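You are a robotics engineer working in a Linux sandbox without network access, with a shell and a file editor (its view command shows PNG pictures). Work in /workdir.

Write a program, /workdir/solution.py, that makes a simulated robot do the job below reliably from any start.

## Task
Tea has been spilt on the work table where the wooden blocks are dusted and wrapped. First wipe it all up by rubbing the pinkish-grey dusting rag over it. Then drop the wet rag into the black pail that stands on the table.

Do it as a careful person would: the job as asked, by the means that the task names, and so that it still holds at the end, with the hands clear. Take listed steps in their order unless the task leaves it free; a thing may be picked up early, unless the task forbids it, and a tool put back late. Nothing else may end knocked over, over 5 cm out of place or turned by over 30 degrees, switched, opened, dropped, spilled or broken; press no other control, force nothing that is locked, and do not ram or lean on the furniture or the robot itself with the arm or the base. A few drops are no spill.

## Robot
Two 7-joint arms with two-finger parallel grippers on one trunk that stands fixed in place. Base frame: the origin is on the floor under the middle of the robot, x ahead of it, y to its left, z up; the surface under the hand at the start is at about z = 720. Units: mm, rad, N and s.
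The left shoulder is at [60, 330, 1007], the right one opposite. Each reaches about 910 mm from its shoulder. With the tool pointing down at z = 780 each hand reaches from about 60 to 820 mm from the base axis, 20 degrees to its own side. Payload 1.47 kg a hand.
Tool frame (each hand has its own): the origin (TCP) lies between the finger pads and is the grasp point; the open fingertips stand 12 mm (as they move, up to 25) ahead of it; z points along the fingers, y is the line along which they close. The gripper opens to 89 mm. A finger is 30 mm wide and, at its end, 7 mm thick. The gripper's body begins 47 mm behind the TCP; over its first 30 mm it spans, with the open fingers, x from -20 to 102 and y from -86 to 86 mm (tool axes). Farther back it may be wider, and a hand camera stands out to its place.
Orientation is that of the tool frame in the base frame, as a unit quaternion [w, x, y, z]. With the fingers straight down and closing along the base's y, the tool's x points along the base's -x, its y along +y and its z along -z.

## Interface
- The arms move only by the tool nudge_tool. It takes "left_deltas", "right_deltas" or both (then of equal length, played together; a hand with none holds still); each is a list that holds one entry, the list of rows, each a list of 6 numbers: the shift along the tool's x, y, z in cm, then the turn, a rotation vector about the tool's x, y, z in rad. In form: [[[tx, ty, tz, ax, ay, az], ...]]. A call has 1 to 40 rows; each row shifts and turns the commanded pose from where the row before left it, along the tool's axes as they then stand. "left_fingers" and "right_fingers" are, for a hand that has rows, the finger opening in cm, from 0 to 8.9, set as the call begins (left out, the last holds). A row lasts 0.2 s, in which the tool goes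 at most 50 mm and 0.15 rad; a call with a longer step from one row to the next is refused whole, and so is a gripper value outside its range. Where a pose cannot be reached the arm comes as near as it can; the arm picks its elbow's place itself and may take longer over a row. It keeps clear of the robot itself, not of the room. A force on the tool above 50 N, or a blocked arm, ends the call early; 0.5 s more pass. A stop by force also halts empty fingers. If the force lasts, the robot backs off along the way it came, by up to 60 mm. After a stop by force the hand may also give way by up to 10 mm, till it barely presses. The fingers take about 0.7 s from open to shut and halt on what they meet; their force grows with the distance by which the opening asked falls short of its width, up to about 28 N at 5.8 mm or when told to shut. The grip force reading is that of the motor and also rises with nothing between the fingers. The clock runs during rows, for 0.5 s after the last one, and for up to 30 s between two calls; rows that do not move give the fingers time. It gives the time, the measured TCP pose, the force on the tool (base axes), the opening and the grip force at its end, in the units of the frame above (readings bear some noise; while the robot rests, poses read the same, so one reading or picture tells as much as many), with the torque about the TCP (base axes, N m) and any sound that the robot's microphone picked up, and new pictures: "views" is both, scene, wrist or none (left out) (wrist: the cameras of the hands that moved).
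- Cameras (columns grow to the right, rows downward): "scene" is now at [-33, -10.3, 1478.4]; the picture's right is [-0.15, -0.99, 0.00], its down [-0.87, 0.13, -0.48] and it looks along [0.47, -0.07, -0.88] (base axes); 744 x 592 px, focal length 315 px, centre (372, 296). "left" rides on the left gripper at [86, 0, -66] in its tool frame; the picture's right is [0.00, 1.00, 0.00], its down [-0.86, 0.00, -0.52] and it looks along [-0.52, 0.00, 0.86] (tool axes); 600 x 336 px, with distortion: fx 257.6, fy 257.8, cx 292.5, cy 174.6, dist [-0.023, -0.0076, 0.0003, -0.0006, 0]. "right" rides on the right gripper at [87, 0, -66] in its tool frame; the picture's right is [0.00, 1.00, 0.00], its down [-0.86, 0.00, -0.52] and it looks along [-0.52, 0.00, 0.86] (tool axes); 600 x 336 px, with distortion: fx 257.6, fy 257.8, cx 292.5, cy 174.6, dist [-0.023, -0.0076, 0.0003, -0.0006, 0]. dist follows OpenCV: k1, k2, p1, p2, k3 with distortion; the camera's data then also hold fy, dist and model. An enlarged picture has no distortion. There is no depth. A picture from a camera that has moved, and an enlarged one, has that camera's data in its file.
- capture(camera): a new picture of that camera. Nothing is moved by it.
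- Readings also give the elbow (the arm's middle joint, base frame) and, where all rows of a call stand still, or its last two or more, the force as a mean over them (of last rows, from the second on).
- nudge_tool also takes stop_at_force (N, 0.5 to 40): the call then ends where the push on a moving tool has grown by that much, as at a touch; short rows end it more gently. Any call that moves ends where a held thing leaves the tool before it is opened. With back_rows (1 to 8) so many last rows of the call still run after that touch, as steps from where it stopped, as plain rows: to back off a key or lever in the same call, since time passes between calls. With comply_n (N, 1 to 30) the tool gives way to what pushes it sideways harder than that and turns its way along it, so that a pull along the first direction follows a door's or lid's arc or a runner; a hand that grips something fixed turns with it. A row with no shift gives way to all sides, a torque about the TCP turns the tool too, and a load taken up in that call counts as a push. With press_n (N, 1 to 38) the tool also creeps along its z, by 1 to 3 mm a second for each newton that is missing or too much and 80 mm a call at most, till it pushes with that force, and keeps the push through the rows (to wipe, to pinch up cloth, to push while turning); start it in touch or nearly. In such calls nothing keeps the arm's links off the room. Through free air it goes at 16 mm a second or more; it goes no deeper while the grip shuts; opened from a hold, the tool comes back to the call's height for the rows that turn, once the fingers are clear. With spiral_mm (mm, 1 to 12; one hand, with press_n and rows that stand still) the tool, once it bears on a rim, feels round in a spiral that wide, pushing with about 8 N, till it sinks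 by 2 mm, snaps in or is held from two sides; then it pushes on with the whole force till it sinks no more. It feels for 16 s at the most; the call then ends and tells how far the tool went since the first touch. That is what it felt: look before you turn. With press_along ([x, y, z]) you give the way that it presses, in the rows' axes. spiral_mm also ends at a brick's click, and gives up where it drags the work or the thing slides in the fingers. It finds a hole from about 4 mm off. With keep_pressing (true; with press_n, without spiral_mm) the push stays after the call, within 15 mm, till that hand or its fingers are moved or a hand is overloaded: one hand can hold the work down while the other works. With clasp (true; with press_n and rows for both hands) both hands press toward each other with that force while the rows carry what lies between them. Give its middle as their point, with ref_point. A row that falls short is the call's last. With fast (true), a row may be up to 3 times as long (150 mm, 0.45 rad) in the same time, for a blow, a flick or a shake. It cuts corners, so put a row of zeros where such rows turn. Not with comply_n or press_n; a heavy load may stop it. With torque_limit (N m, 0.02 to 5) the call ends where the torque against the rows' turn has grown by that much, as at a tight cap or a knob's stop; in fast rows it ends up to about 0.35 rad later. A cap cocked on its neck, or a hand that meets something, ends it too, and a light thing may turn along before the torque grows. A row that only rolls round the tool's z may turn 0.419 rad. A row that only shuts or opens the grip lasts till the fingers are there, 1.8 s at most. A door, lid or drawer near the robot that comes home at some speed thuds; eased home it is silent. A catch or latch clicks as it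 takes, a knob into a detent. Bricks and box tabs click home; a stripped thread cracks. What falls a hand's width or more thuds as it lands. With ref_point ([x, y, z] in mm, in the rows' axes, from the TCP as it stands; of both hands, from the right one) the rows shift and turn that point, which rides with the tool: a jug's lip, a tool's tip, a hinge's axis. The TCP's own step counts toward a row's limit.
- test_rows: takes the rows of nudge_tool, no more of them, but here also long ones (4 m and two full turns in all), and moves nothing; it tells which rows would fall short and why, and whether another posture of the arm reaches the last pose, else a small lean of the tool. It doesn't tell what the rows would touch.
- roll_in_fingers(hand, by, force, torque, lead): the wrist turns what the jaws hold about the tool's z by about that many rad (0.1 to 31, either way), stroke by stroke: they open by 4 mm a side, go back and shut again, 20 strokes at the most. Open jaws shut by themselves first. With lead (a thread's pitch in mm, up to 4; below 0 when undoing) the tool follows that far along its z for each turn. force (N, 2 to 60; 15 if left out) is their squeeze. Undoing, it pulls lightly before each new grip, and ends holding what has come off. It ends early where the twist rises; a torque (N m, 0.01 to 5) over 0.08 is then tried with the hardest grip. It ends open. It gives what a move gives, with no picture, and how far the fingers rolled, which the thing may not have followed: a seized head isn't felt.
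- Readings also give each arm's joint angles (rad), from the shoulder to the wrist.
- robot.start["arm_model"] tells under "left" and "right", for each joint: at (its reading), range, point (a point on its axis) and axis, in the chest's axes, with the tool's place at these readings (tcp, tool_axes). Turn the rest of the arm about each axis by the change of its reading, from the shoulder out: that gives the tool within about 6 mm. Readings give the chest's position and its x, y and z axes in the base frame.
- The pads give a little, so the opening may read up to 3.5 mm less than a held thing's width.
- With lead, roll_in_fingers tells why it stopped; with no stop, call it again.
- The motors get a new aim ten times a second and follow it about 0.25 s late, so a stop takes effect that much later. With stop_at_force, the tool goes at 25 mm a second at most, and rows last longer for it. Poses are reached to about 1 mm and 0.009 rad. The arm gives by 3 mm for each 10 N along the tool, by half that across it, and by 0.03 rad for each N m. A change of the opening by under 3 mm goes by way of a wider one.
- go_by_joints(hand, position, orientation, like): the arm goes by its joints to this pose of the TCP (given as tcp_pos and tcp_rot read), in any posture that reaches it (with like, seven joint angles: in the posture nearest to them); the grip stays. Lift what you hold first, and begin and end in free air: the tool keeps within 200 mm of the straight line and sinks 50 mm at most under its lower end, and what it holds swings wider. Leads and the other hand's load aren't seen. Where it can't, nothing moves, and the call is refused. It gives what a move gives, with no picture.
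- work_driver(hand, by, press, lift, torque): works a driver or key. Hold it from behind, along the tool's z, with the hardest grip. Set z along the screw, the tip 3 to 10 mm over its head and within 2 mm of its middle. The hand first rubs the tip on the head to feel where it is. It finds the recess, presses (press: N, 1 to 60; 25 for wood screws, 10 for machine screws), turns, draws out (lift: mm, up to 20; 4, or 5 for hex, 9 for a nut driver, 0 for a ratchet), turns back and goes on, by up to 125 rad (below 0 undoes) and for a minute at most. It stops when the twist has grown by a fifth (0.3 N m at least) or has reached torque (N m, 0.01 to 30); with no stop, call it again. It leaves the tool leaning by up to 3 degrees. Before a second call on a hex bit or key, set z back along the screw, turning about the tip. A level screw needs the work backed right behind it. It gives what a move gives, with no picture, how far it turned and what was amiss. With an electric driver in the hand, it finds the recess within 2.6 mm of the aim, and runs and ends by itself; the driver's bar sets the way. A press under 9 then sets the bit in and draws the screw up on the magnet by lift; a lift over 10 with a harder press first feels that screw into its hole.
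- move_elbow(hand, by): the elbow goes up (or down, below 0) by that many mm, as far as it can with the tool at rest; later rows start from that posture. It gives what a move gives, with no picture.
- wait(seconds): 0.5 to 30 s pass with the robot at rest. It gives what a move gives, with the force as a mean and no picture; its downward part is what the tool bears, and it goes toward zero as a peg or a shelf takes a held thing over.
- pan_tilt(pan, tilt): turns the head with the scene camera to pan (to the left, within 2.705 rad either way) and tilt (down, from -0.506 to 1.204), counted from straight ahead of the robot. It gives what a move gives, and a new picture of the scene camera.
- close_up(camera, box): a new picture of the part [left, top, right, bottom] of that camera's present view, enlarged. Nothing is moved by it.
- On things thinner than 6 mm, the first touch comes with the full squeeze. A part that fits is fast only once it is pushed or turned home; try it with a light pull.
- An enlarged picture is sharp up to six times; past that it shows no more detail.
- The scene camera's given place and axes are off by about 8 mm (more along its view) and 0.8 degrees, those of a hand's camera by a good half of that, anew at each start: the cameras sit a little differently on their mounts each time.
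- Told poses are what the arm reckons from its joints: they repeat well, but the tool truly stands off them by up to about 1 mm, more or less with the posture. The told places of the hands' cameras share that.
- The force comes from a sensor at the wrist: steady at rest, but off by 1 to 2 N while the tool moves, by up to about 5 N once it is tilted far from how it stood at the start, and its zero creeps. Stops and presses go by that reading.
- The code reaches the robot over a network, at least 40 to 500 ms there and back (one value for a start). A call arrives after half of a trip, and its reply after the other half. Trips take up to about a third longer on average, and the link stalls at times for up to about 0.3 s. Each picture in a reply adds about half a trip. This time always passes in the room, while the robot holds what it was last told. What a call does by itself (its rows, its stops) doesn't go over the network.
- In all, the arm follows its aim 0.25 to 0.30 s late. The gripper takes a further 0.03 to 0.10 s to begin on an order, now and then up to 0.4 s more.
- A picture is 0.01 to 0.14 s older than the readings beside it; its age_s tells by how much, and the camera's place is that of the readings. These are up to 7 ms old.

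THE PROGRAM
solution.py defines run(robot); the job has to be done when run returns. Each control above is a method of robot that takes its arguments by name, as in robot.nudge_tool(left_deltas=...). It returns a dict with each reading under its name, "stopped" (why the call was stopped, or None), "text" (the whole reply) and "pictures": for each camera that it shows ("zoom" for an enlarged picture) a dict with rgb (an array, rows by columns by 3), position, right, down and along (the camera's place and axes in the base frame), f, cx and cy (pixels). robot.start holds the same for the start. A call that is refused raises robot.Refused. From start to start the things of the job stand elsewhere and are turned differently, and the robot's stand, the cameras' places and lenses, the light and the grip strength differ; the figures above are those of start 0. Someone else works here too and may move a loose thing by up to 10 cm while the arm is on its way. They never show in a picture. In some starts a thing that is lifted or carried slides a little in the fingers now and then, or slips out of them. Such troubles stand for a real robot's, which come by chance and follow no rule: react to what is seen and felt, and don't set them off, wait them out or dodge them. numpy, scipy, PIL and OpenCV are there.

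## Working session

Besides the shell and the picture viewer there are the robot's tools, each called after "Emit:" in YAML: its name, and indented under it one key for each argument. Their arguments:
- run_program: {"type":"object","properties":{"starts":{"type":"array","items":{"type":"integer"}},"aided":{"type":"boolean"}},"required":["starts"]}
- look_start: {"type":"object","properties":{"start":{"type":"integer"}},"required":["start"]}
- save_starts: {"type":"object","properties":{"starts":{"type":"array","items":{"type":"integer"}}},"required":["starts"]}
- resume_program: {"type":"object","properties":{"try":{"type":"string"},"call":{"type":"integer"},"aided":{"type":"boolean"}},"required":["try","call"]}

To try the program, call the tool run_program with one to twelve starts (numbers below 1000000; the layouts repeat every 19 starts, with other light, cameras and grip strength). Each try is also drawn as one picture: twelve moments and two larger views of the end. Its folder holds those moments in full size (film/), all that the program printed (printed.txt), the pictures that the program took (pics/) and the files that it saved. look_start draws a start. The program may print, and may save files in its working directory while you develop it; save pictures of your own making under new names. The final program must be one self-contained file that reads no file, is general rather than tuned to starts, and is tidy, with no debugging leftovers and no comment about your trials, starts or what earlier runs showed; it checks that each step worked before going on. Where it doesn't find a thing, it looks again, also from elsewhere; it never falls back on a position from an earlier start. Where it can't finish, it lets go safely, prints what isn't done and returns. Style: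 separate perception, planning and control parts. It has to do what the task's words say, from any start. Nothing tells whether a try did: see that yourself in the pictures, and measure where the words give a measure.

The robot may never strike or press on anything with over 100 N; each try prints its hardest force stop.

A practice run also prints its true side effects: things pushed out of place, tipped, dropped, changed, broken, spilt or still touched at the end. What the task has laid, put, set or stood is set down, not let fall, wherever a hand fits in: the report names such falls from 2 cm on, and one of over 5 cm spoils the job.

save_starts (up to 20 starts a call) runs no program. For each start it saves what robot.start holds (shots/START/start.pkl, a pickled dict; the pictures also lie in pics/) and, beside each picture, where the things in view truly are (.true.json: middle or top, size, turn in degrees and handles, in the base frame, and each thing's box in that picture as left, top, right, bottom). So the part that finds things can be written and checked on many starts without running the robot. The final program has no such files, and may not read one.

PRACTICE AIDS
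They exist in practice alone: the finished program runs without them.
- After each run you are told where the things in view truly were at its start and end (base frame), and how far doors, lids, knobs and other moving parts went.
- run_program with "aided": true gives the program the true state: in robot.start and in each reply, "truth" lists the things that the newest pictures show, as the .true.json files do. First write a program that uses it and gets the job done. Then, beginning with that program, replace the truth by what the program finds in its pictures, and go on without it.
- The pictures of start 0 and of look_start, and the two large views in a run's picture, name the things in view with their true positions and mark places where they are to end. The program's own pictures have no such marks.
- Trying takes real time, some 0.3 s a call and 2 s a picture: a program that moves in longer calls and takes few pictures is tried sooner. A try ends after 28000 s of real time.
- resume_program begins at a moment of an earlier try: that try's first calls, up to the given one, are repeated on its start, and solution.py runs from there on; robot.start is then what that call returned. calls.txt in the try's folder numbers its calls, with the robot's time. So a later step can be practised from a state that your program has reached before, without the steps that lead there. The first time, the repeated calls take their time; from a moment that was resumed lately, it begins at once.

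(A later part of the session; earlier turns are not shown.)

```bash
cd /workdir && sed -n 380,800p dev/main.py
```

```text
def plan_rub(region, clearance, yaws):
    """A yaw, and a path of small circles over a region on which the hand has room."""
    around = grow(region, 2 * RUB_RADIUS + 20)
    wanted = grow(region, RUB_RADIUS)
    options = []
    for yaw in yaws:
        allowed = np.zeros(SHAPE, bool)
        allowed[around] = hand_clearance(clearance, CELL_XY[around], yaw,
                                         SHUT_HALF_WIDTH) > HAND_MARGIN
        missed = area(wanted & ~allowed) / area(wanted)
        if allowed.any():
            options.append((missed + 0.02 * abs(yaw - yaws[0]), yaw, allowed))
    if not options:
        raise Failure("the hand has no room at the tea")
    _, yaw, allowed = min(options, key=lambda option: option[0])
    middles = resample(short_tour(spread_over(region)), RUB_ADVANCE, LEAST_RUB_ROWS)
    path = middles + RUB_RADIUS * heading(RUB_TURN * np.arange(len(middles)))
    _, (rows, columns) = ndimage.distance_transform_edt(~allowed, return_indices=True)
    return yaw, CELL_XY[rows[cell_of(path)], columns[cell_of(path)]]


def spread_over(region):
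    """Evenly spaced places that cover a region; the first is the one nearest to its middle."""
    left = CELL_XY[region]
    left = left[np.argsort(-np.linalg.norm(left - left.mean(axis=0), axis=1))]
    places = []
    while len(left):
        place = left[np.linalg.norm(left - left[0], axis=1) < RUB_SPACING / 2].mean(axis=0)
        places.append(place)
        left = left[np.linalg.norm(left - place, axis=1) > RUB_SPACING * 0.8]
    return np.array(places[::-1])


def short_tour(places):
    """The places in an order, from the first, in which the way between them does not cross."""
    tour = np.array(places)
    shortened = True
    while shortened:
        shortened = False
        for first in range(1, len(tour) - 1):
            before, rest = tour[first - 1], tour[first:]
            gain = np.linalg.norm(rest[0] - before) - np.linalg.norm(rest - before, axis=1)
            gain[:-1] += (np.linalg.norm(np.diff(rest, axis=0), axis=1)
                          - np.linalg.norm(rest[1:] - rest[0], axis=1))
            if gain.max() > 0.1:
                end = first + np.argmax(gain) + 1
                tour[first:end] = tour[first:end][::-1].copy()
                shortened = True
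    return tour


def resample(line, step, least_count):
    lengths = np.r_[0.0, np.cumsum(np.linalg.norm(np.diff(line, axis=0), axis=1))]
    marks = np.linspace(0.0, lengths[-1], max(least_count, int(lengths[-1] / step)))
    return np.stack([np.interp(marks, lengths, axis) for axis in line.T], axis=-1)


def plan_route(start, goal, pail):
    """Up, across and down: the corners of a way that stays above the things on the table."""
    line = np.linspace(start[:2], goal[:2], 30)
    over_pail = pail is None or np.linalg.norm(line - pail, axis=1).min() < PAIL_RIM_RADIUS + 80
    height = OVER_PAIL_Z if over_pail else CRUISE_Z
    return [at_height(start[:2], max(start[2], height)),
            at_height(goal[:2], max(goal[2], height)), goal]


# --------------------------------------------------------------------------------------------
# Control: one arm
# --------------------------------------------------------------------------------------------

MOST_ROWS = 40
LONGEST_STEP = 45.0
LONGEST_TURN = 0.14
CARRY_STEP = 30.0
WIDE_OPEN = 88.0
LEAST_WAD = 1.5              # the opening that a firm pinch of cloth leaves
STILL = [0.0] * 6


class Arm:
    """Moves one hand to places in the base frame and keeps its newest readings."""

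    def __init__(self, robot, side):
        self.robot, self.side = robot, side
        self.outward = 1.0 if side == "left" else -1.0
        self.reach = Reach(robot.start, side)
        self.reply = robot.start
        self.holding = False

    def reading(self, name):
        return self.reply[f"{self.side}_{name}"]

    @property
    def place(self):
        return np.array(self.reading("tcp_pos"), float)

    @property
    def rotation(self):
        return Rotation.from_quat(np.roll(self.reading("tcp_rot"), -1))

    @property
    def yaw(self):
        _, x, y, _ = self.reading("tcp_rot")
        return wrap(2 * np.arctan2(-x, y))

    @property
    def fingertips(self):
        return self.place + self.rotation.apply([0.0, 0.0, 25.0])

    def yaws_at(self, place, preferred=None):
        """The yaws that the wrist can roll to at a place, the nearest to the preferred first."""
        preferred = self.yaw if preferred is None else preferred
        swing = self.reach.bearing(place) - self.reach.bearing(self.place)
        centred = self.yaw + swing + self.reach.roll_sign * self.reading("joint angles")[6]
        turns = sorted(np.arange(-12, 12) * np.pi / 12, key=abs)
        rolls = wrap(preferred + np.array(turns) - centred)
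        yaws = centred + rolls[np.abs(rolls) < self.reach.roll_limit]
        return sorted(yaws, key=lambda yaw: abs(wrap(yaw - preferred)) + 0.2 * abs(yaw - self.yaw))

    def rows_through(self, stops, step):
        """Rows that lead through stops of (place, yaw) within the limits of a row."""
        place, yaw, rotation = self.place, self.yaw, self.rotation
        rows = []
        for goal, goal_yaw in stops:
            count = int(max(np.linalg.norm(goal - place) / step, abs(goal_yaw - yaw) / 0.12)) + 1
            for to, to_yaw in zip(np.linspace(place, goal, count + 1)[1:],
                                  np.linspace(yaw, goal_yaw, count + 1)[1:]):
                turn = (rotation.inv() * self.reach.attitude(to, to_yaw)).as_rotvec()
                parts = int(np.linalg.norm(turn) / LONGEST_TURN) + 1
                for _ in range(parts):
                    shift = rotation.inv().apply(to - place) / parts
                    rows.append(np.r_[shift / 10, turn / parts].tolist())
                    rotation = rotation * Rotation.from_rotvec(turn / parts)
                place, yaw = to, to_yaw
        return rows

    def play(self, rows, opening=None, views=None, **options):
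        """Plays rows and tells whether they all ran. Raises RagLost where the grip gives out."""
        if opening is not None:
            options[f"{self.side}_fingers"] = opening / 10
        for first in range(0, len(rows), MOST_ROWS):
            if views and first + MOST_ROWS >= len(rows):
                options["views"] = views
            options[f"{self.side}_deltas"] = [rows[first:first + MOST_ROWS]]
            self.reply = self.robot.nudge_tool(**options)
            if self.holding and self.reading("gripper_width") < LEAST_WAD:
                self.holding = False
                raise RagLost
            if self.reply["stopped"]:
                return False
        return True

    def move(self, stops, **options):
        """Moves through free air and comes to rest."""
        rows = self.rows_through(stops, CARRY_STEP if self.holding else LONGEST_STEP)
        if not self.play(rows + [STILL], **options):
            raise Failure(f"the {self.side} arm was stopped: {self.reply['stopped']}")

    def travel(self, goal, yaw, pail, **options):
        up, over, down = plan_route(self.place, goal, pail)
        self.move([(up, self.yaw), (over, yaw), (down, yaw)], **options)

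    def go_to_height(self, z, **options):
        self.move([(at_height(self.place[:2], z), self.yaw)], **options)

    def feel_down(self, xy, z):
        """Sinks slowly toward a place and tells whether the tool touched anything."""
        rows = self.rows_through([(at_height(xy, z), self.yaw)], 4.0)
        return not self.play(rows, stop_at_force=4)

    def press(self, rows, force, **options):
        downward = self.rotation.inv().apply([0.0, 0.0, -1.0]).tolist()
        return self.play(rows, press_n=force, press_along=downward, **options)

    def pinch(self):
        """Shuts the fingers while they bear lightly on the table; tells whether they hold cloth."""
        self.press([STILL] * 6, 4, opening=0.0)
        self.holding = self.reading("gripper_width") >= LEAST_WAD
        return self.holding

    def rub(self, path, force):
        """Follows a path on the table with a steady push, until its end or a stop."""
        yaw = self.yaw
        for part in np.array_split(path, len(path) // MOST_ROWS + 1):
            level_yaw = self.yaw + wrap(yaw - self.yaw)
            stops = [(at_height(xy, self.place[2]), level_yaw) for xy in part]
            if not self.press(self.rows_through(stops, 20.0), force):
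                return

    def release(self, opening=WIDE_OPEN):
        self.holding = False
        self.play([STILL] * 5, opening=opening)

    def picture(self):
        """The hand camera's picture from the last move, or else a new one."""
        pictures = self.reply.get("pictures") or {}
        if self.side not in pictures:
            pictures = self.robot.capture(camera=self.side)["pictures"]
        return pictures[self.side]


# --------------------------------------------------------------------------------------------
# The job
# --------------------------------------------------------------------------------------------

PINCH_OPENING = 70.0
RUB_FORCE = 7
SOAKING_INSETS = (38, 28, 18)    # the first passes stay within the puddle so as not to spread it
SOAKING_ROWS = 140
MOST_PASSES = 18
MOST_PICKS = 8
SEARCH_PLACES = ((330, 250), (330, 0), (300, 500), (470, 250))


class Job:
    def __init__(self, robot):
        self.robot = robot
        self.arms = {side: Arm(robot, side) for side in ("right", "left")}
        self.arm = self.arms["right"]
        self.map = TableMap()
        self.spill = self.rag = self.pail = None
        self.passes = 0
        self.polished = False
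        self.undone = ["the tea is not wiped up", "the rag is not in the pail"]

    def do(self):
        self.survey()
        for _ in range(MOST_PICKS):
            try:
                self.pick_rag()
                self.wipe()
                self.lower_into_pail()
                self.arm.release()
            except RagLost:
                print("The rag slipped in the fingers.")
                self.lay_down_rag()
            if self.rag_is_in_pail():
                self.undone.pop()
                return
        raise Failure("the rag cannot be kept in the fingers")

    # Finding things

    def survey(self):
        """Finds the tea and the pail, chooses the hand and moves the other one aside."""
        pictures = self.robot.start["pictures"]
        self.pail = find_pail(pictures.values())
        views = [TableView(pictures[side]) for side in self.arms]
        spills = [spill for spill in (view.find_spill() for view in views) if spill is not None]
        if spills and middle(max(spills, key=area))[1] > 0:
            self.arm = self.arms["left"]
        for arm in self.arms.values():
            if arm is not self.arm:
                aside = np.array([300.0, 600 * arm.outward, arm.place[2]])
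                arm.travel(aside, arm.yaws_at(aside, arm.reach.bearing(aside))[0], self.pail)
        for view in self.search_views():
            self.spill = view.find_spill()
            if self.spill is not None:
                self.rag = view.find_rag()
                self.map.suspect_near(self.spill)
                self.map.add_free(view, self.rag)
                self.locate_pail()
                return
        raise Failure("no tea is to be seen")

    def search_views(self):
        """Views of the table: first from where the hand is, then from high places around."""
        yield TableView(self.arm.picture())
        for x, y in SEARCH_PLACES:
            yield self.look_from(np.array([x, y * self.arm.outward, OVER_PAIL_Z + 80]))

    def look_from(self, place, views="wrist"):
        arm = self.arm
        arm.travel(place, arm.yaws_at(place, 0.0)[0], self.pail, views=views)
        picture = arm.picture()
        return TableView(picture, held_cloth(picture, arm.fingertips) if arm.holding else None)

    def update_pail(self, pictures):
        """Takes the pail's place from new pictures, and tells whether they show it."""
        pail = find_pail(pictures.values())
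        if pail is not None:
            self.pail = pail
        return pail is not None

    def locate_pail(self):
        """Looks for the pail with the head, and then with the hand from several places."""
        if self.update_pail(self.robot.capture(camera="scene")["pictures"]):
            return
        for pan in (0.6, -0.6, 0.0):
            if self.update_pail(self.robot.pan_tilt(pan=pan, tilt=1.0)["pictures"]):
                return
        for _ in self.search_views():
            if self.update_pail({self.arm.side: self.arm.picture()}):
                return
        raise Failure("the pail is not to be seen")

    def locate_rag(self):
        """Looks at the rag from above its last place, and searches where it is not there."""
        if self.rag is not None:
            view = self.look_from(at_height(self.rag.centre - [60.0, 0.0], CRUISE_Z))
            self.rag = view.find_rag()
            self.map.add_free(view, self.rag)
        if self.rag is None:
            for view in self.search_views():
                self.rag = view.find_rag()
                if self.rag is not None:
                    self.map.add_free(view, self.rag)
                    return
            raise Failure("the rag is not to be seen")

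    # Picking the rag up

    def pick_rag(self):
        for _ in range(MOST_PICKS):
            self.locate_rag()
            if self.passes:
                self.map.suspect_near(self.rag.mask, 30)
            if self.touch_rag() and self.arm.pinch():
                return
            self.arm.go_to_height(max(self.arm.place[2], NEAR_TABLE_Z) + 10)
            self.arm.release()
        raise Failure("the rag cannot be pinched")

    def touch_rag(self):
        """Sets the open fingers on the rag; tells whether it still lies where it was seen."""
        arm = self.arm
        xy, yaw, room = plan_pinch(self.rag, self.map.clearance(self.pail),
                                   arm.yaws_at(self.rag.centre), arm.reach)
        above = NEAR_TABLE_Z + 25 if room > 0 else CRUISE_Z - 50
        arm.travel(at_height(xy, above), yaw, self.pail, opening=PINCH_OPENING, views="wrist")
        if not self.rag_stayed(15):
            return False
        touched = arm.feel_down(xy, TABLE_Z - 10)
        return touched and arm.place[2] < NEAR_TABLE_Z and self.rag_stayed(30)

    def rag_stayed(self, tolerance):
        rag = TableView(self.arm.picture()).find_rag()
        if rag is None:
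            return False
        stayed = np.linalg.norm(rag.centre - self.rag.centre) < tolerance
        self.rag = rag
        return stayed

    def lay_down_rag(self):
        """Opens the hand; cloth that still hangs from it is first lowered onto what is below."""
        arm = self.arm
        xy = arm.place[:2]
        over_pail = np.linalg.norm(xy - self.pail) < PAIL_FOOT_RADIUS / 2
        hanging = np.count_nonzero(held_cloth(arm.picture(), arm.fingertips)) > 400
        arm.holding = False
        if hanging and not over_pail and arm.place[2] > NEAR_TABLE_Z:
            xy = self.rag.centre
            _, yaw, _ = plan_pinch(self.rag, self.map.clearance(self.pail), arm.yaws_at(xy), arm.reach)
            arm.travel(at_height(xy, CRUISE_Z - 50), yaw, self.pail)
            arm.feel_down(xy, NEAR_TABLE_Z - 25)
        arm.release()
        self.rag = Rag(xy, grow(mask_of(xy), 20))

    # Wiping

    def wipe(self):
        """Rubs and looks in turn until the table is dry, with one last pass over all of it."""
        while True:
            self.inspect()
            if self.passes < len(SOAKING_INSETS) and self.map.wet.any():
                inner = depth(self.spill)
                self.rub_over(inner >= min(SOAKING_INSETS[self.passes], inner.max()), SOAKING_ROWS)
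            elif self.map.wet.any() and self.passes < MOST_PASSES:
                self.rub_over(self.map.wet)
            elif not self.polished:
                self.rub_over(self.spill | grow(self.map.ever_wet, -RUB_RADIUS))
                self.polished = True
            else:
                break
        if not self.map.wet.any():
            self.undone = self.undone[-1:]

    def inspect(self):
        """Looks past the held rag at every place that may be wet."""
        self.map.unchecked |= self.map.wet | self.spill
        for back, aside in ((60, 200), (20, 240), (120, 160)):
            offset = np.array([-back, aside * self.arm.outward])
            view = self.look_from(at_height(middle(self.map.unchecked) + offset, CRUISE_Z + 20), "both")
            self.update_pail(self.arm.reply["pictures"])
            self.map.add_free(view)
            self.map.add_wet(view)
            if area(self.map.unchecked) < 400:
                return

    def rub_over(self, region, least_rows=0):
        arm = self.arm
        yaw, path = plan_rub(region, self.map.clearance(self.pail), arm.yaws_at(middle(region)))
        while len(path) < least_rows:
            path = np.concatenate([path, path[::-1]])[:least_rows]
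        arm.travel(at_height(path[0], NEAR_TABLE_Z), yaw, self.pail)
        self.map.suspect_near(mask_of(path))
        if not arm.feel_down(path[0], TABLE_Z - 10):
            raise Failure("the table is not felt under the rag")
        self.passes += 1
        arm.rub(path, RUB_FORCE)

    # Dropping the rag

    def hover_over_pail(self):
        """Goes above the pail, again and again until new pictures show it right below."""
        arm = self.arm
        for _ in range(4):
            above = at_height(self.pail, OVER_PAIL_Z)
            arm.travel(above, arm.yaws_at(above)[0], self.pail, views="both")
            if not self.update_pail(arm.reply["pictures"]):
                self.locate_pail()
            if np.linalg.norm(arm.place[:2] - self.pail) < 25:
                return
        raise Failure("the hand does not get above the pail")

    def lower_into_pail(self):
        """Sinks the fingers into the pail's mouth, with the gripper's body above the rim."""
        arm = self.arm
        for _ in range(3):
            self.hover_over_pail()
            low = RIM_Z - 20 + 115 * np.sin(arm.reach.lean(at_height(self.pail, RIM_Z)))
```

```bash
cd /workdir && cat dev/debug.py; echo ------; cat dev/t4.py; echo ------; cat dev/t1.py; echo -----; cat dev/sum.py; echo ----; cat dev/strip2.py; echo ----; cat dev/show.py; ls dev; ls
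```

```text
# ---- development shim ----
LOG = open('log.txt', 'w')
np.set_printoptions(precision=1, suppress=True, linewidth=200)
def log(*a): print(*a, file=LOG, flush=True)
class Spy:
    def __init__(s, r): s.r = r; s.start = r.start; s.Refused = r.Refused
    def __getattr__(s, n):
        f = getattr(s.r, n)
        def g(**kw):
            l = f(**kw)
            if n == 'nudge_tool':
                k = 'left' if 'left_deltas' in kw else 'right'
                log('  t', l['time_s'], k[0], len(kw[k + '_deltas'][0]), l[k + '_tcp_pos'], 'F', l[k + '_ft_force'], 'w', l[k + '_gripper_width'], l[k + '_finger_force'], 'q7', l[k + '_joint angles'][6], 'P' if 'press_n' in kw else '', (l['stopped'] or '')[:70],
                    [x[:150] for x in l['text'].split('\n') if not x.startswith(('left', 'right', 'chest', 'head', 'time_s', 'stopped in'))] or '')
            return l
        return g
def wrapm(cls, name, after):
    f = getattr(cls, name)
    def g(s, *a, **k):
        r = f(s, *a, **k); after(s, r, *a); return r
    setattr(cls, name, g)
N = [0]
def insp(s, r):
    m = s.map; N[0] += 1
    log('INSPECT', s.arm.reply['time_s'], 'pass', s.passes, 'wet', area(m.wet), 'unchecked', area(m.unchecked), 'pail', s.pail)
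    im = np.dstack([m.wet * 255, (m.clearance(s.pail) > 0) * 120 + m.ever_wet * 60, m.unchecked * 255]).astype('u1')
    cv2.imwrite(f'map{N[0]:02d}.png', im[::-1, ::-1])
wrapm(Job, 'inspect', insp)
wrapm(Job, 'survey', lambda s, r: log('SURVEY', middle(s.spill), area(s.spill), s.rag and s.rag.centre, s.pail))
wrapm(Job, 'locate_rag', lambda s, r: log('RAG', s.rag.centre, area(s.rag.mask)))
wrapm(Job, 'rag_stayed', lambda s, r, *a: log('STAYED', r, s.rag.centre, area(s.rag.mask), 'yaw', round(s.arm.yaw, 2)))
wrapm(Job, 'hover_over_pail', lambda s, r: log('PAIL', s.pail))
wrapm(Arm, 'rub', lambda s, r, p, *a: log('RUB', len(p), 'yaw', round(s.yaw, 2), p.min(0), p.max(0)))
_cip = cloth_in_pail
def cloth_in_pail(*a):
    r = _cip(*a); log('INPAIL', r); return r
_run = run
def run(robot):
    tweak(robot)
    _run(Spy(robot))
    robot.capture(camera='right')
def tweak(robot): pass
------
from main import *;from geo import loadpic;from mont import load
import glob,os,re,json
np.set_printoptions(precision=2,suppress=True,linewidth=200)
def cloth2(picture,pail):
    bottom = CELL_XY[np.linalg.norm(CELL_XY - pail, axis=-1) < PAIL_FOOT_RADIUS]
    column, row, inside = project(picture, at_height(bottom, TABLE_Z + 2 * RAG_HEIGHT))
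    tone = cv2.GaussianBlur(tones_against_table(picture),(0,0),1.5)[row[inside].astype(int), column[inside].astype(int)]
    light,warm=tone[:,0],tone[:,1]+tone[:,2]
    m=(light>np.median(light)+.2)&(warm>0.06)
    return int(area(m)),np.percentile(light,[25,50,90]),np.percentile(warm,[25,50,90])
for d in sorted(glob.glob('/workdir/runs/007*')):
    l=[l for l in open(d+'/log.txt') if l.startswith('PAIL')]
    if not l: continue
    pail=np.array([float(x) for x in re.findall(r'-?\d+\.?\d*',l[-1])])
    p=loadpic(sorted(glob.glob(d+'/pics/*_right.png'))[-2]);print(d[-7:],cloth_in_pail(p,pail),*cloth2(p,pail))
p=loadpic('/workdir/runs/008_start20/pics/017_right.png')
for o in (0,10,20): print('empty',cloth_in_pail(p,np.array([389+o,216+o])),*cloth2(p,np.array([389+o,216+o])))
out=[]
for i in range(40):
    pail=np.array(json.load(open(f'/workdir/shots/{i}/pics/000_scene.true.json'))['things'][1]['centre'][:2]);p=load(i)['pictures']['left']
    if np.linalg.norm(p['position'][:2]-pail)<130: out.append((int(cloth_in_pail(p,pail+8)),cloth2(p,pail+8)[0]))
print(out)
------
import sys,time,json,pickle
from main import *
from mont import load,mont
np.set_printoptions(precision=0,suppress=True,linewidth=200)
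import glob
E={k:[] for k in ('scene','left','right','all','rag','spill')}
for i in sorted(int(x.split('/')[-1]) for x in glob.glob('/workdir/shots/*')):
    d=load(i);T=json.load(open(f'/workdir/shots/{i}/pics/000_scene.true.json'))['things']
    rag=np.array(T[0]['centre'][:2]);pail=np.array(T[1]['centre'][:2])
    for c in ('scene','left','right','all'):
        t=time.time();p=find_pail([d['pictures'][c]] if c!='all' else d['pictures'].values());tp=time.time()-t
        if p is None or np.linalg.norm(p-pail)>25: print(i,c,'pail',p,pail)
        else: E[c].append(np.linalg.norm(p-pail))
    for c in ('right','left'):
        t=time.time();v=TableView(d['pictures'][c]);r=v.find_rag();s=v.find_spill();tv=time.time()-t
        if r is None or np.linalg.norm(r.centre-rag)>25: print(i,c,'rag',r and (r.centre,area(r.mask)),rag)
        elif c=='right': E['rag'].append(np.linalg.norm(r.centre-rag))
        if s is None or np.linalg.norm(CELL_XY[s]-rag-[-64,164],axis=1).max()>90: print(i,c,'spill',s is not None and [(middle(q),area(q)) for q in patches(s,1)])
        elif c=='right': E['spill'].append(area(s))
for k,v in E.items(): print(k,len(v),np.min(v).round(1),np.mean(v).round(1),np.max(v).round(1))
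print(tp,tv)
-----
import sys,glob,re
for d in sorted(glob.glob(f'/workdir/runs/{sys.argv[1]}_*'),key=lambda x:int(re.findall(r'\d+',x)[-1])):
    L=open(d+'/log.txt').read().split('\n')
    w=[l.split(' w ')[1].split()[0] for l in L if ' P ' in l]
    print(d.split('/')[-1][4:],*[l for l in L if l.startswith('OPEN')],'w',w[:1],w[-1:],'wet',[int(float(l.split()[5])) for l in L if l.startswith('INSP')],'yaw',[float(l.split()[3]) for l in L if l.startswith('RUB') and abs(float(l.split()[3]))>.1],[l for l in L if l.startswith('INPAIL')],'looks',sum(l.startswith('RAG') for l in L))
----
import sys,glob,re,os
from geo import *;from mont import mont
rows=[];n=int(sys.argv[1]);S=float(os.environ.get('S',2))
for d in sys.argv[2:]:
  for d in sorted(glob.glob('/workdir/runs/'+d)):
    l=[l for l in open(d+'/log.txt') if l.startswith('SURVEY')][0];sp=[float(x) for x in re.findall(r'-?\d+\.?\d*',l)]
    ims=[]
    for f in sorted(glob.glob(d+'/pics/*_right.png'))[1:]:
        p=loadpic(f)
        if not(os.path.exists(f.replace('right','scene')) and p['position'][2]<1060): continue
        im=ortho(p,sp[0]-190,sp[0]+190,sp[1]-190,sp[1]+190,S);cv2.putText(im,d.split('start')[1]+' '+f[-13:-10],(2,12),0,.45,(255,0,0));ims.append(im)
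    ims+=[ims[0]*0]*(-len(ims)%n);rows+=ims
mont(rows,n,'/workdir/dev/o.png')
----
import sys,glob,cv2,os
from mont import mont
run=sys.argv[1];cols=int(sys.argv[2]);W=int(sys.argv[3]);ims=[]
for pat in sys.argv[4:]:
    for f in sorted(glob.glob(f'/workdir/runs/{run}*/pics/{pat}*.png')):
        im=cv2.imread(f)[...,::-1];im=cv2.resize(im,(W,int(im.shape[0]*W/im.shape[1])),interpolation=cv2.INTER_AREA).copy()
        cv2.putText(im,f.split('/')[3]+' '+os.path.basename(f)[:-4],(3,14),0,.45,(255,0,0));ims.append(im)
mont(ims,cols,'/workdir/dev/o.png')
debug.py
exp1.py
exp2.py
exp3.py
exp4.py
exp5.py
geo.py
lib0.py
m1.png
m2.png
m3.png
m4.png
main.py
mont.py
o.png
show.py
stats.py
strip.py
strip2.py
sum.py
t1.py
t2.py
t3.py
t4.py
tw1.py
dev
pics
runs
shots
solution.py
start0
```

```bash
cd /workdir && sed -n 795,840p dev/main.py; cat dev/exp5.py; cat dev/tw1.py; cat dev/geo.py; cat dev/mont.py; ls runs; nproc; free -g
```

```text
    def lower_into_pail(self):
        """Sinks the fingers into the pail's mouth, with the gripper's body above the rim."""
        arm = self.arm
        for _ in range(3):
            self.hover_over_pail()
            low = RIM_Z - 20 + 115 * np.sin(arm.reach.lean(at_height(self.pail, RIM_Z)))
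            arm.move([(at_height(self.pail, low + 65), arm.yaw)])
            touched = arm.feel_down(self.pail, low)
            self.update_pail(self.robot.capture(camera="scene")["pictures"])
            if not touched and np.linalg.norm(arm.place[:2] - self.pail) < 35:
                return
        raise Failure("the hand does not get into the pail's mouth")

    def rag_is_in_pail(self):
        """Looks into the pail if the rag left the hand near it."""
        arm = self.arm
        if np.linalg.norm(arm.place[:2] - self.pail) > PAIL_RIM_RADIUS + 80:
            return False
        self.rag = None
        self.hover_over_pail()
        return cloth_in_pail(arm.picture(), self.pail) > 800

    def withdraw(self):
        """Leaves the hand open, empty and high above the table."""
        arm = self.arm
        if arm.holding:
            self.lay_down_rag()
        rest = np.array([330.0, 280 * arm.outward, OVER_PAIL_Z + 80])
        arm.travel(rest, arm.yaws_at(rest)[0], self.pail)


def run(robot):
    job = Job(robot)
    for step in (job.do, job.withdraw):
        try:
            step()
        except (Failure, robot.Refused) as reason:
            print(f"Stopped: {reason}.")
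    if job.undone:
        print(f"Not done: {' and '.join(job.undone)}.")
    else:
        print("Done: the tea is wiped up and the rag is in the pail.")
def run(robot):
    robot=Spy(robot)
    a=Arm(robot,'right');l=Arm(robot,'left');pail=np.array([389.,216])
    aside=np.array([300.,600,l.place[2]]);l.travel(aside,l.yaws_at(aside,l.reach.bearing(aside))[0],pail)
    def go(p,yaw,**k):
        p=np.array(p,float);a.travel(p,a.yaws_at(p,yaw)[0],pail,**k);log('J',p,a.place-p,round(a.yaw,2),a.reading('joint angles'),a.reading('elbow'))
    go([674,-294,800],0);go([550,-330,970],0)
    r=robot.test_rows(right_deltas=[a.rows_through([(np.array([389,216,1070.]),0)],45)]);log('J',{k:v for k,v in r.items()})
    go([389,216,1070],0)
    go(robot.start['right_tcp_pos'],0)
    p=np.array([560,-330,1100.])
    a.reply=robot.go_by_joints(hand='right',position=p.tolist(),orientation=np.roll(a.reach.attitude(p,np.pi).as_quat(),1).tolist(),like=[0,.3,0,1.8,0,1.5,0])
    log('J',a.reply['time_s'],a.reply['stopped'],a.place,a.reading('joint angles'),a.reading('elbow'))
    robot.capture(camera='right')
    go([734,-294,950],np.pi,views='both');go([674,-294,800],np.pi);go([670,-330,970],np.pi,views='wrist');go([610,-130,790],np.pi,views='scene');go([389,216,1070],np.pi+1,views='both');go([389,316,1070],np.pi+1);go([300,-130,1070],np.pi+.6);go([800,-350,900],np.pi,views='scene');go([330,-280,1150],np.pi)
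def tweak(robot):
    global PINCH_OPENING
    PINCH_OPENING=[44.,57.,70.][int(round(robot.start['right_tcp_pos'][2]*10))%3]
    log('OPENING',PINCH_OPENING)
import numpy as np,cv2,json,pickle
def project(p,P):
    d=np.asarray(P,float)-np.asarray(p['position'])
    z=d@np.asarray(p['along']);x=d@np.asarray(p['right'])/z;y=d@np.asarray(p['down'])/z
    if p.get('dist') is not None:
        k1,k2,p1,p2,k3=p['dist'];r=x*x+y*y;g=1+k1*r+k2*r*r+k3*r**3
        x,y=x*g+2*p1*x*y+p2*(r+2*x*x),y*g+p1*(r+2*y*y)+2*p2*x*y
    return p['cx']+p['f']*x,p['cy']+p.get('fy',p['f'])*y
def ortho(p,x0,x1,y0,y1,s=1.0,z=720):
    X,Y=np.meshgrid(np.arange(x1,x0,-s),np.arange(y1,y0,-s),indexing='ij')
    u,v=project(p,np.stack([X,Y,np.full_like(X,z)],-1))
    return cv2.remap(p['rgb'],(u-.5).astype('f4'),(v-.5).astype('f4'),cv2.INTER_CUBIC)
def loadpic(path):
    p=json.load(open(path.replace('.png','.json')));p['rgb']=cv2.imread(path)[...,::-1].copy()
    for k in ('position','right','down','along'): p[k]=np.array(p[k])
    return p
import pickle,sys,numpy as np,cv2
def load(i): return pickle.load(open(f'/workdir/shots/{i}/start.pkl','rb'))
def mont(ims,cols,name):
    h=max(i.shape[0] for i in ims);w=max(i.shape[1] for i in ims)
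    rows=(len(ims)+cols-1)//cols
    M=np.zeros((rows*h,cols*w,3),np.uint8)
    for k,im in enumerate(ims):
        M[(k//cols)*h:(k//cols)*h+im.shape[0],(k%cols)*w:(k%cols)*w+im.shape[1]]=im
    cv2.imwrite(name,M[...,::-1])
if __name__=='__main__':
    ims=[];ims2=[]
    for i in range(20):
        d=load(i)
        im=d['pictures']['scene']['rgb'][60:420,130:680].copy()
        cv2.putText(im,str(i),(5,25),0,0.9,(255,0,0),2); ims.append(im)
        im=d['pictures']['right']['rgb'].copy()
        cv2.putText(im,str(i),(5,25),0,0.9,(255,0,0),2); ims2.append(im)
    mont(ims[:12],3,'dev/m1.png');mont(ims[12:],3,'dev/m2.png')
    mont(ims2[:12],3,'dev/m3.png');mont(ims2[12:],3,'dev/m4.png')
002_start0
003_start0
004_start1
004_start3
004_start5
004_start8
005_start1
005_start11
005_start15
005_start17
005_start3
005_start5
005_start6
005_start8
007_start10
007_start12
007_start13
007_start14
007_start16
007_start18
007_start2
007_start20
007_start4
007_start7
007_start8
007_start9
008_start20
2
               total        used        free      shared  buff/cache   available
Mem:               3           0           3           0           0           3
Swap:              0           0           0
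```

View /workdir/start0/pics/000_scene.png

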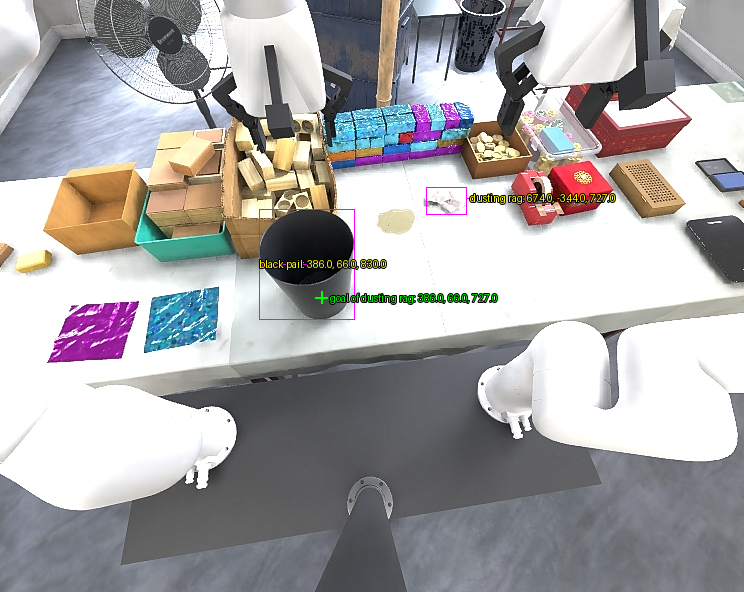

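View /workdir/start0/pics/000_right.png

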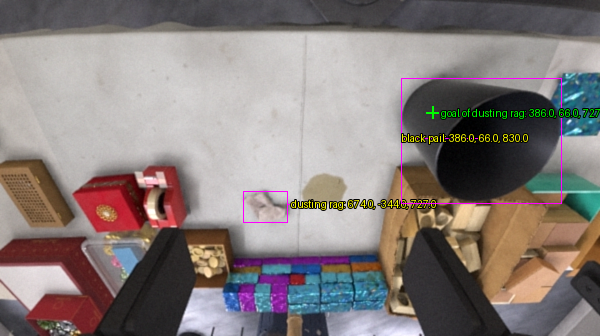

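```bash
cd /workdir && cut -c1-230 runs/008_start20/log.txt; ls runs/008_start20/pics; cd dev && python show.py 008 3 500 '*'
```

```text
  t 3.6 l 14 [299.6, 600.1, 1252.3] F [-0.4, -0.1, -0.2] w 88.8 0.1 q7 -2.409   
  t 7.6 r 15 [673.8, -294.0, 799.8] F [-0.1, -0.2, 0.3] w 88.8 0.0 q7 -2.471   
J [ 674. -294.  800.] [-0.2  0.  -0.2] -0.0 [2.36, -1.318, -1.733, 1.489, -1.302, 1.436, -2.471] [299.1, -494.0, 1072.1]
  t 10.4 r 9 [550.7, -330.4, 970.4] F [0.1, -0.1, 0.1] w 88.8 0.2 q7 -2.421   
J [ 550. -330.  970.] [ 0.7 -0.4  0.4] -0.0 [1.916, -1.1, -1.323, 1.862, -1.049, 1.649, -2.421] [194.0, -553.0, 1150.9]
J {'stopped': None, 'text': 'every row is in reach', 'every row is in reach': '', 'truth': [{'name': 'dusting rag', 'centre': [674.0, -294.0, 727.0], 'corners': [[718.0, -316.0, 727.0], [698.0, -239.0, 728.0], [612.0, -300.0, 729.
  t 16.4 r 18 [386.2, 214.8, 1069.7] F [0.2, 0.0, 0.1] w 88.8 0.1 q7 -2.349   
J [ 389.  216. 1070.] [-2.8 -1.2 -0.3] 0.0 [1.464, 0.74, -0.908, 0.899, 0.579, 1.658, -2.349] [125.1, -113.7, 1202.0]
  t 20.6 r 16 [435.9, -329.6, 1230.3] F [0.1, 0.1, 0.0] w 88.8 0.0 q7 -1.861   
J [ 433.6 -330.1 1229.8] [2.3 0.5 0.5] -0.78 [1.592, -0.59, -0.935, 1.442, -0.524, 2.018, -1.861] [105.2, -465.9, 1268.1]
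J 23.9 None [ 559.8 -330.6 1100.1] [0.016, 0.084, -0.019, 1.56, 0.003, 1.499, -0.002] [137.1, -330.1, 1295.0]
  t 27.4 r 9 [734.1, -293.3, 950.3] F [0.0, -0.1, 0.2] w 88.8 0.0 q7 0.052   
J [ 734. -294.  950.] [0.1 0.7 0.3] -3.14 [0.054, 0.815, -0.002, 0.899, 0.003, 1.428, 0.052] [308.9, -316.9, 1169.9]
  t 30.5 r 8 [674.0, -295.3, 799.4] F [0.1, 0.2, 0.1] w 88.8 0.1 q7 0.063   
J [ 674. -294.  800.] [ 0.  -1.3 -0.6] -3.14 [0.063, 0.677, -0.005, 1.576, -0.005, 0.888, 0.063] [284.0, -316.2, 1201.9]
  t 32.9 r 7 [670.2, -329.9, 970.9] F [0.3, 0.0, 0.0] w 88.8 0.1 q7 -0.01   
J [ 670. -330.  970.] [0.2 0.1 0.9] -3.14 [0.007, 0.487, -0.012, 1.375, 0.01, 1.279, -0.01] [243.0, -329.0, 1241.2]
  t 36.4 r 11 [610.2, -130.6, 788.3] F [0.2, 0.3, 0.2] w 88.8 0.1 q7 0.386   
J [ 610. -130.  790.] [ 0.2 -0.6 -1.7] -3.14 [0.288, 0.606, 0.07, 1.737, -0.059, 0.803, 0.386] [260.0, -266.8, 1218.2]
  t 41.4 r 19 [389.9, 216.2, 1070.3] F [0.2, 0.2, 0.1] w 88.8 0.1 q7 0.129   
J [ 389.  216. 1070.] [0.9 0.2 0.3] -2.15 [0.834, 0.649, 0.379, 0.876, -0.23, 1.604, 0.129] [191.0, -157.2, 1211.0]
  t 44.1 r 6 [388.9, 315.8, 1071.1] F [-0.4, 0.3, 0.3] w 88.8 0.0 q7 0.206   
J [ 389.  316. 1070.] [-0.1 -0.2  1.1] -2.14 [0.904, 0.693, 0.38, 0.918, -0.281, 1.21, 0.206] [183.9, -140.8, 1200.9]
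  t 48.0 r 15 [299.4, -129.9, 1068.5] F [0.0, 0.4, -0.1] w 88.8 0.1 q7 0.009   
J [ 300. -130. 1070.] [-0.6  0.1 -1.5] -2.54 [0.497, -0.578, 0.143, 2.269, 0.084, 1.445, 0.009] [-46.1, -378.8, 1280.8]
  t 52.7 r 18 [800.7, -349.2, 900.3] F [0.2, -0.1, 0.0] w 88.8 0.0 q7 -0.073   
J [ 800. -350.  900.] [0.7 0.8 0.3] 3.14 [0.047, 0.932, -0.147, 0.904, 0.127, 1.11, -0.073] [325.9, -324.8, 1140.0]
  t 57.1 r 16 [330.4, -282.4, 1151.5] F [-0.1, 0.2, -0.1] w 88.8 0.0 q7 0.202   
J [ 330. -280. 1150.] [ 0.4 -2.4  1.5] -3.14 [0.241, -0.628, -0.04, 2.063, -0.024, 1.71, 0.202] [-66.0, -363.0, 1275.2]
000_left.json
000_left.png
000_right.json
000_right.png
000_scene.json
000_scene.png
011_right.json
011_right.png
012_right.json
012_right.png
012_scene.json
012_scene.png
014_right.json
014_right.png
016_scene.json
016_scene.png
017_right.json
017_right.png
017_scene.json
017_scene.png
021_scene.json
021_scene.png
```

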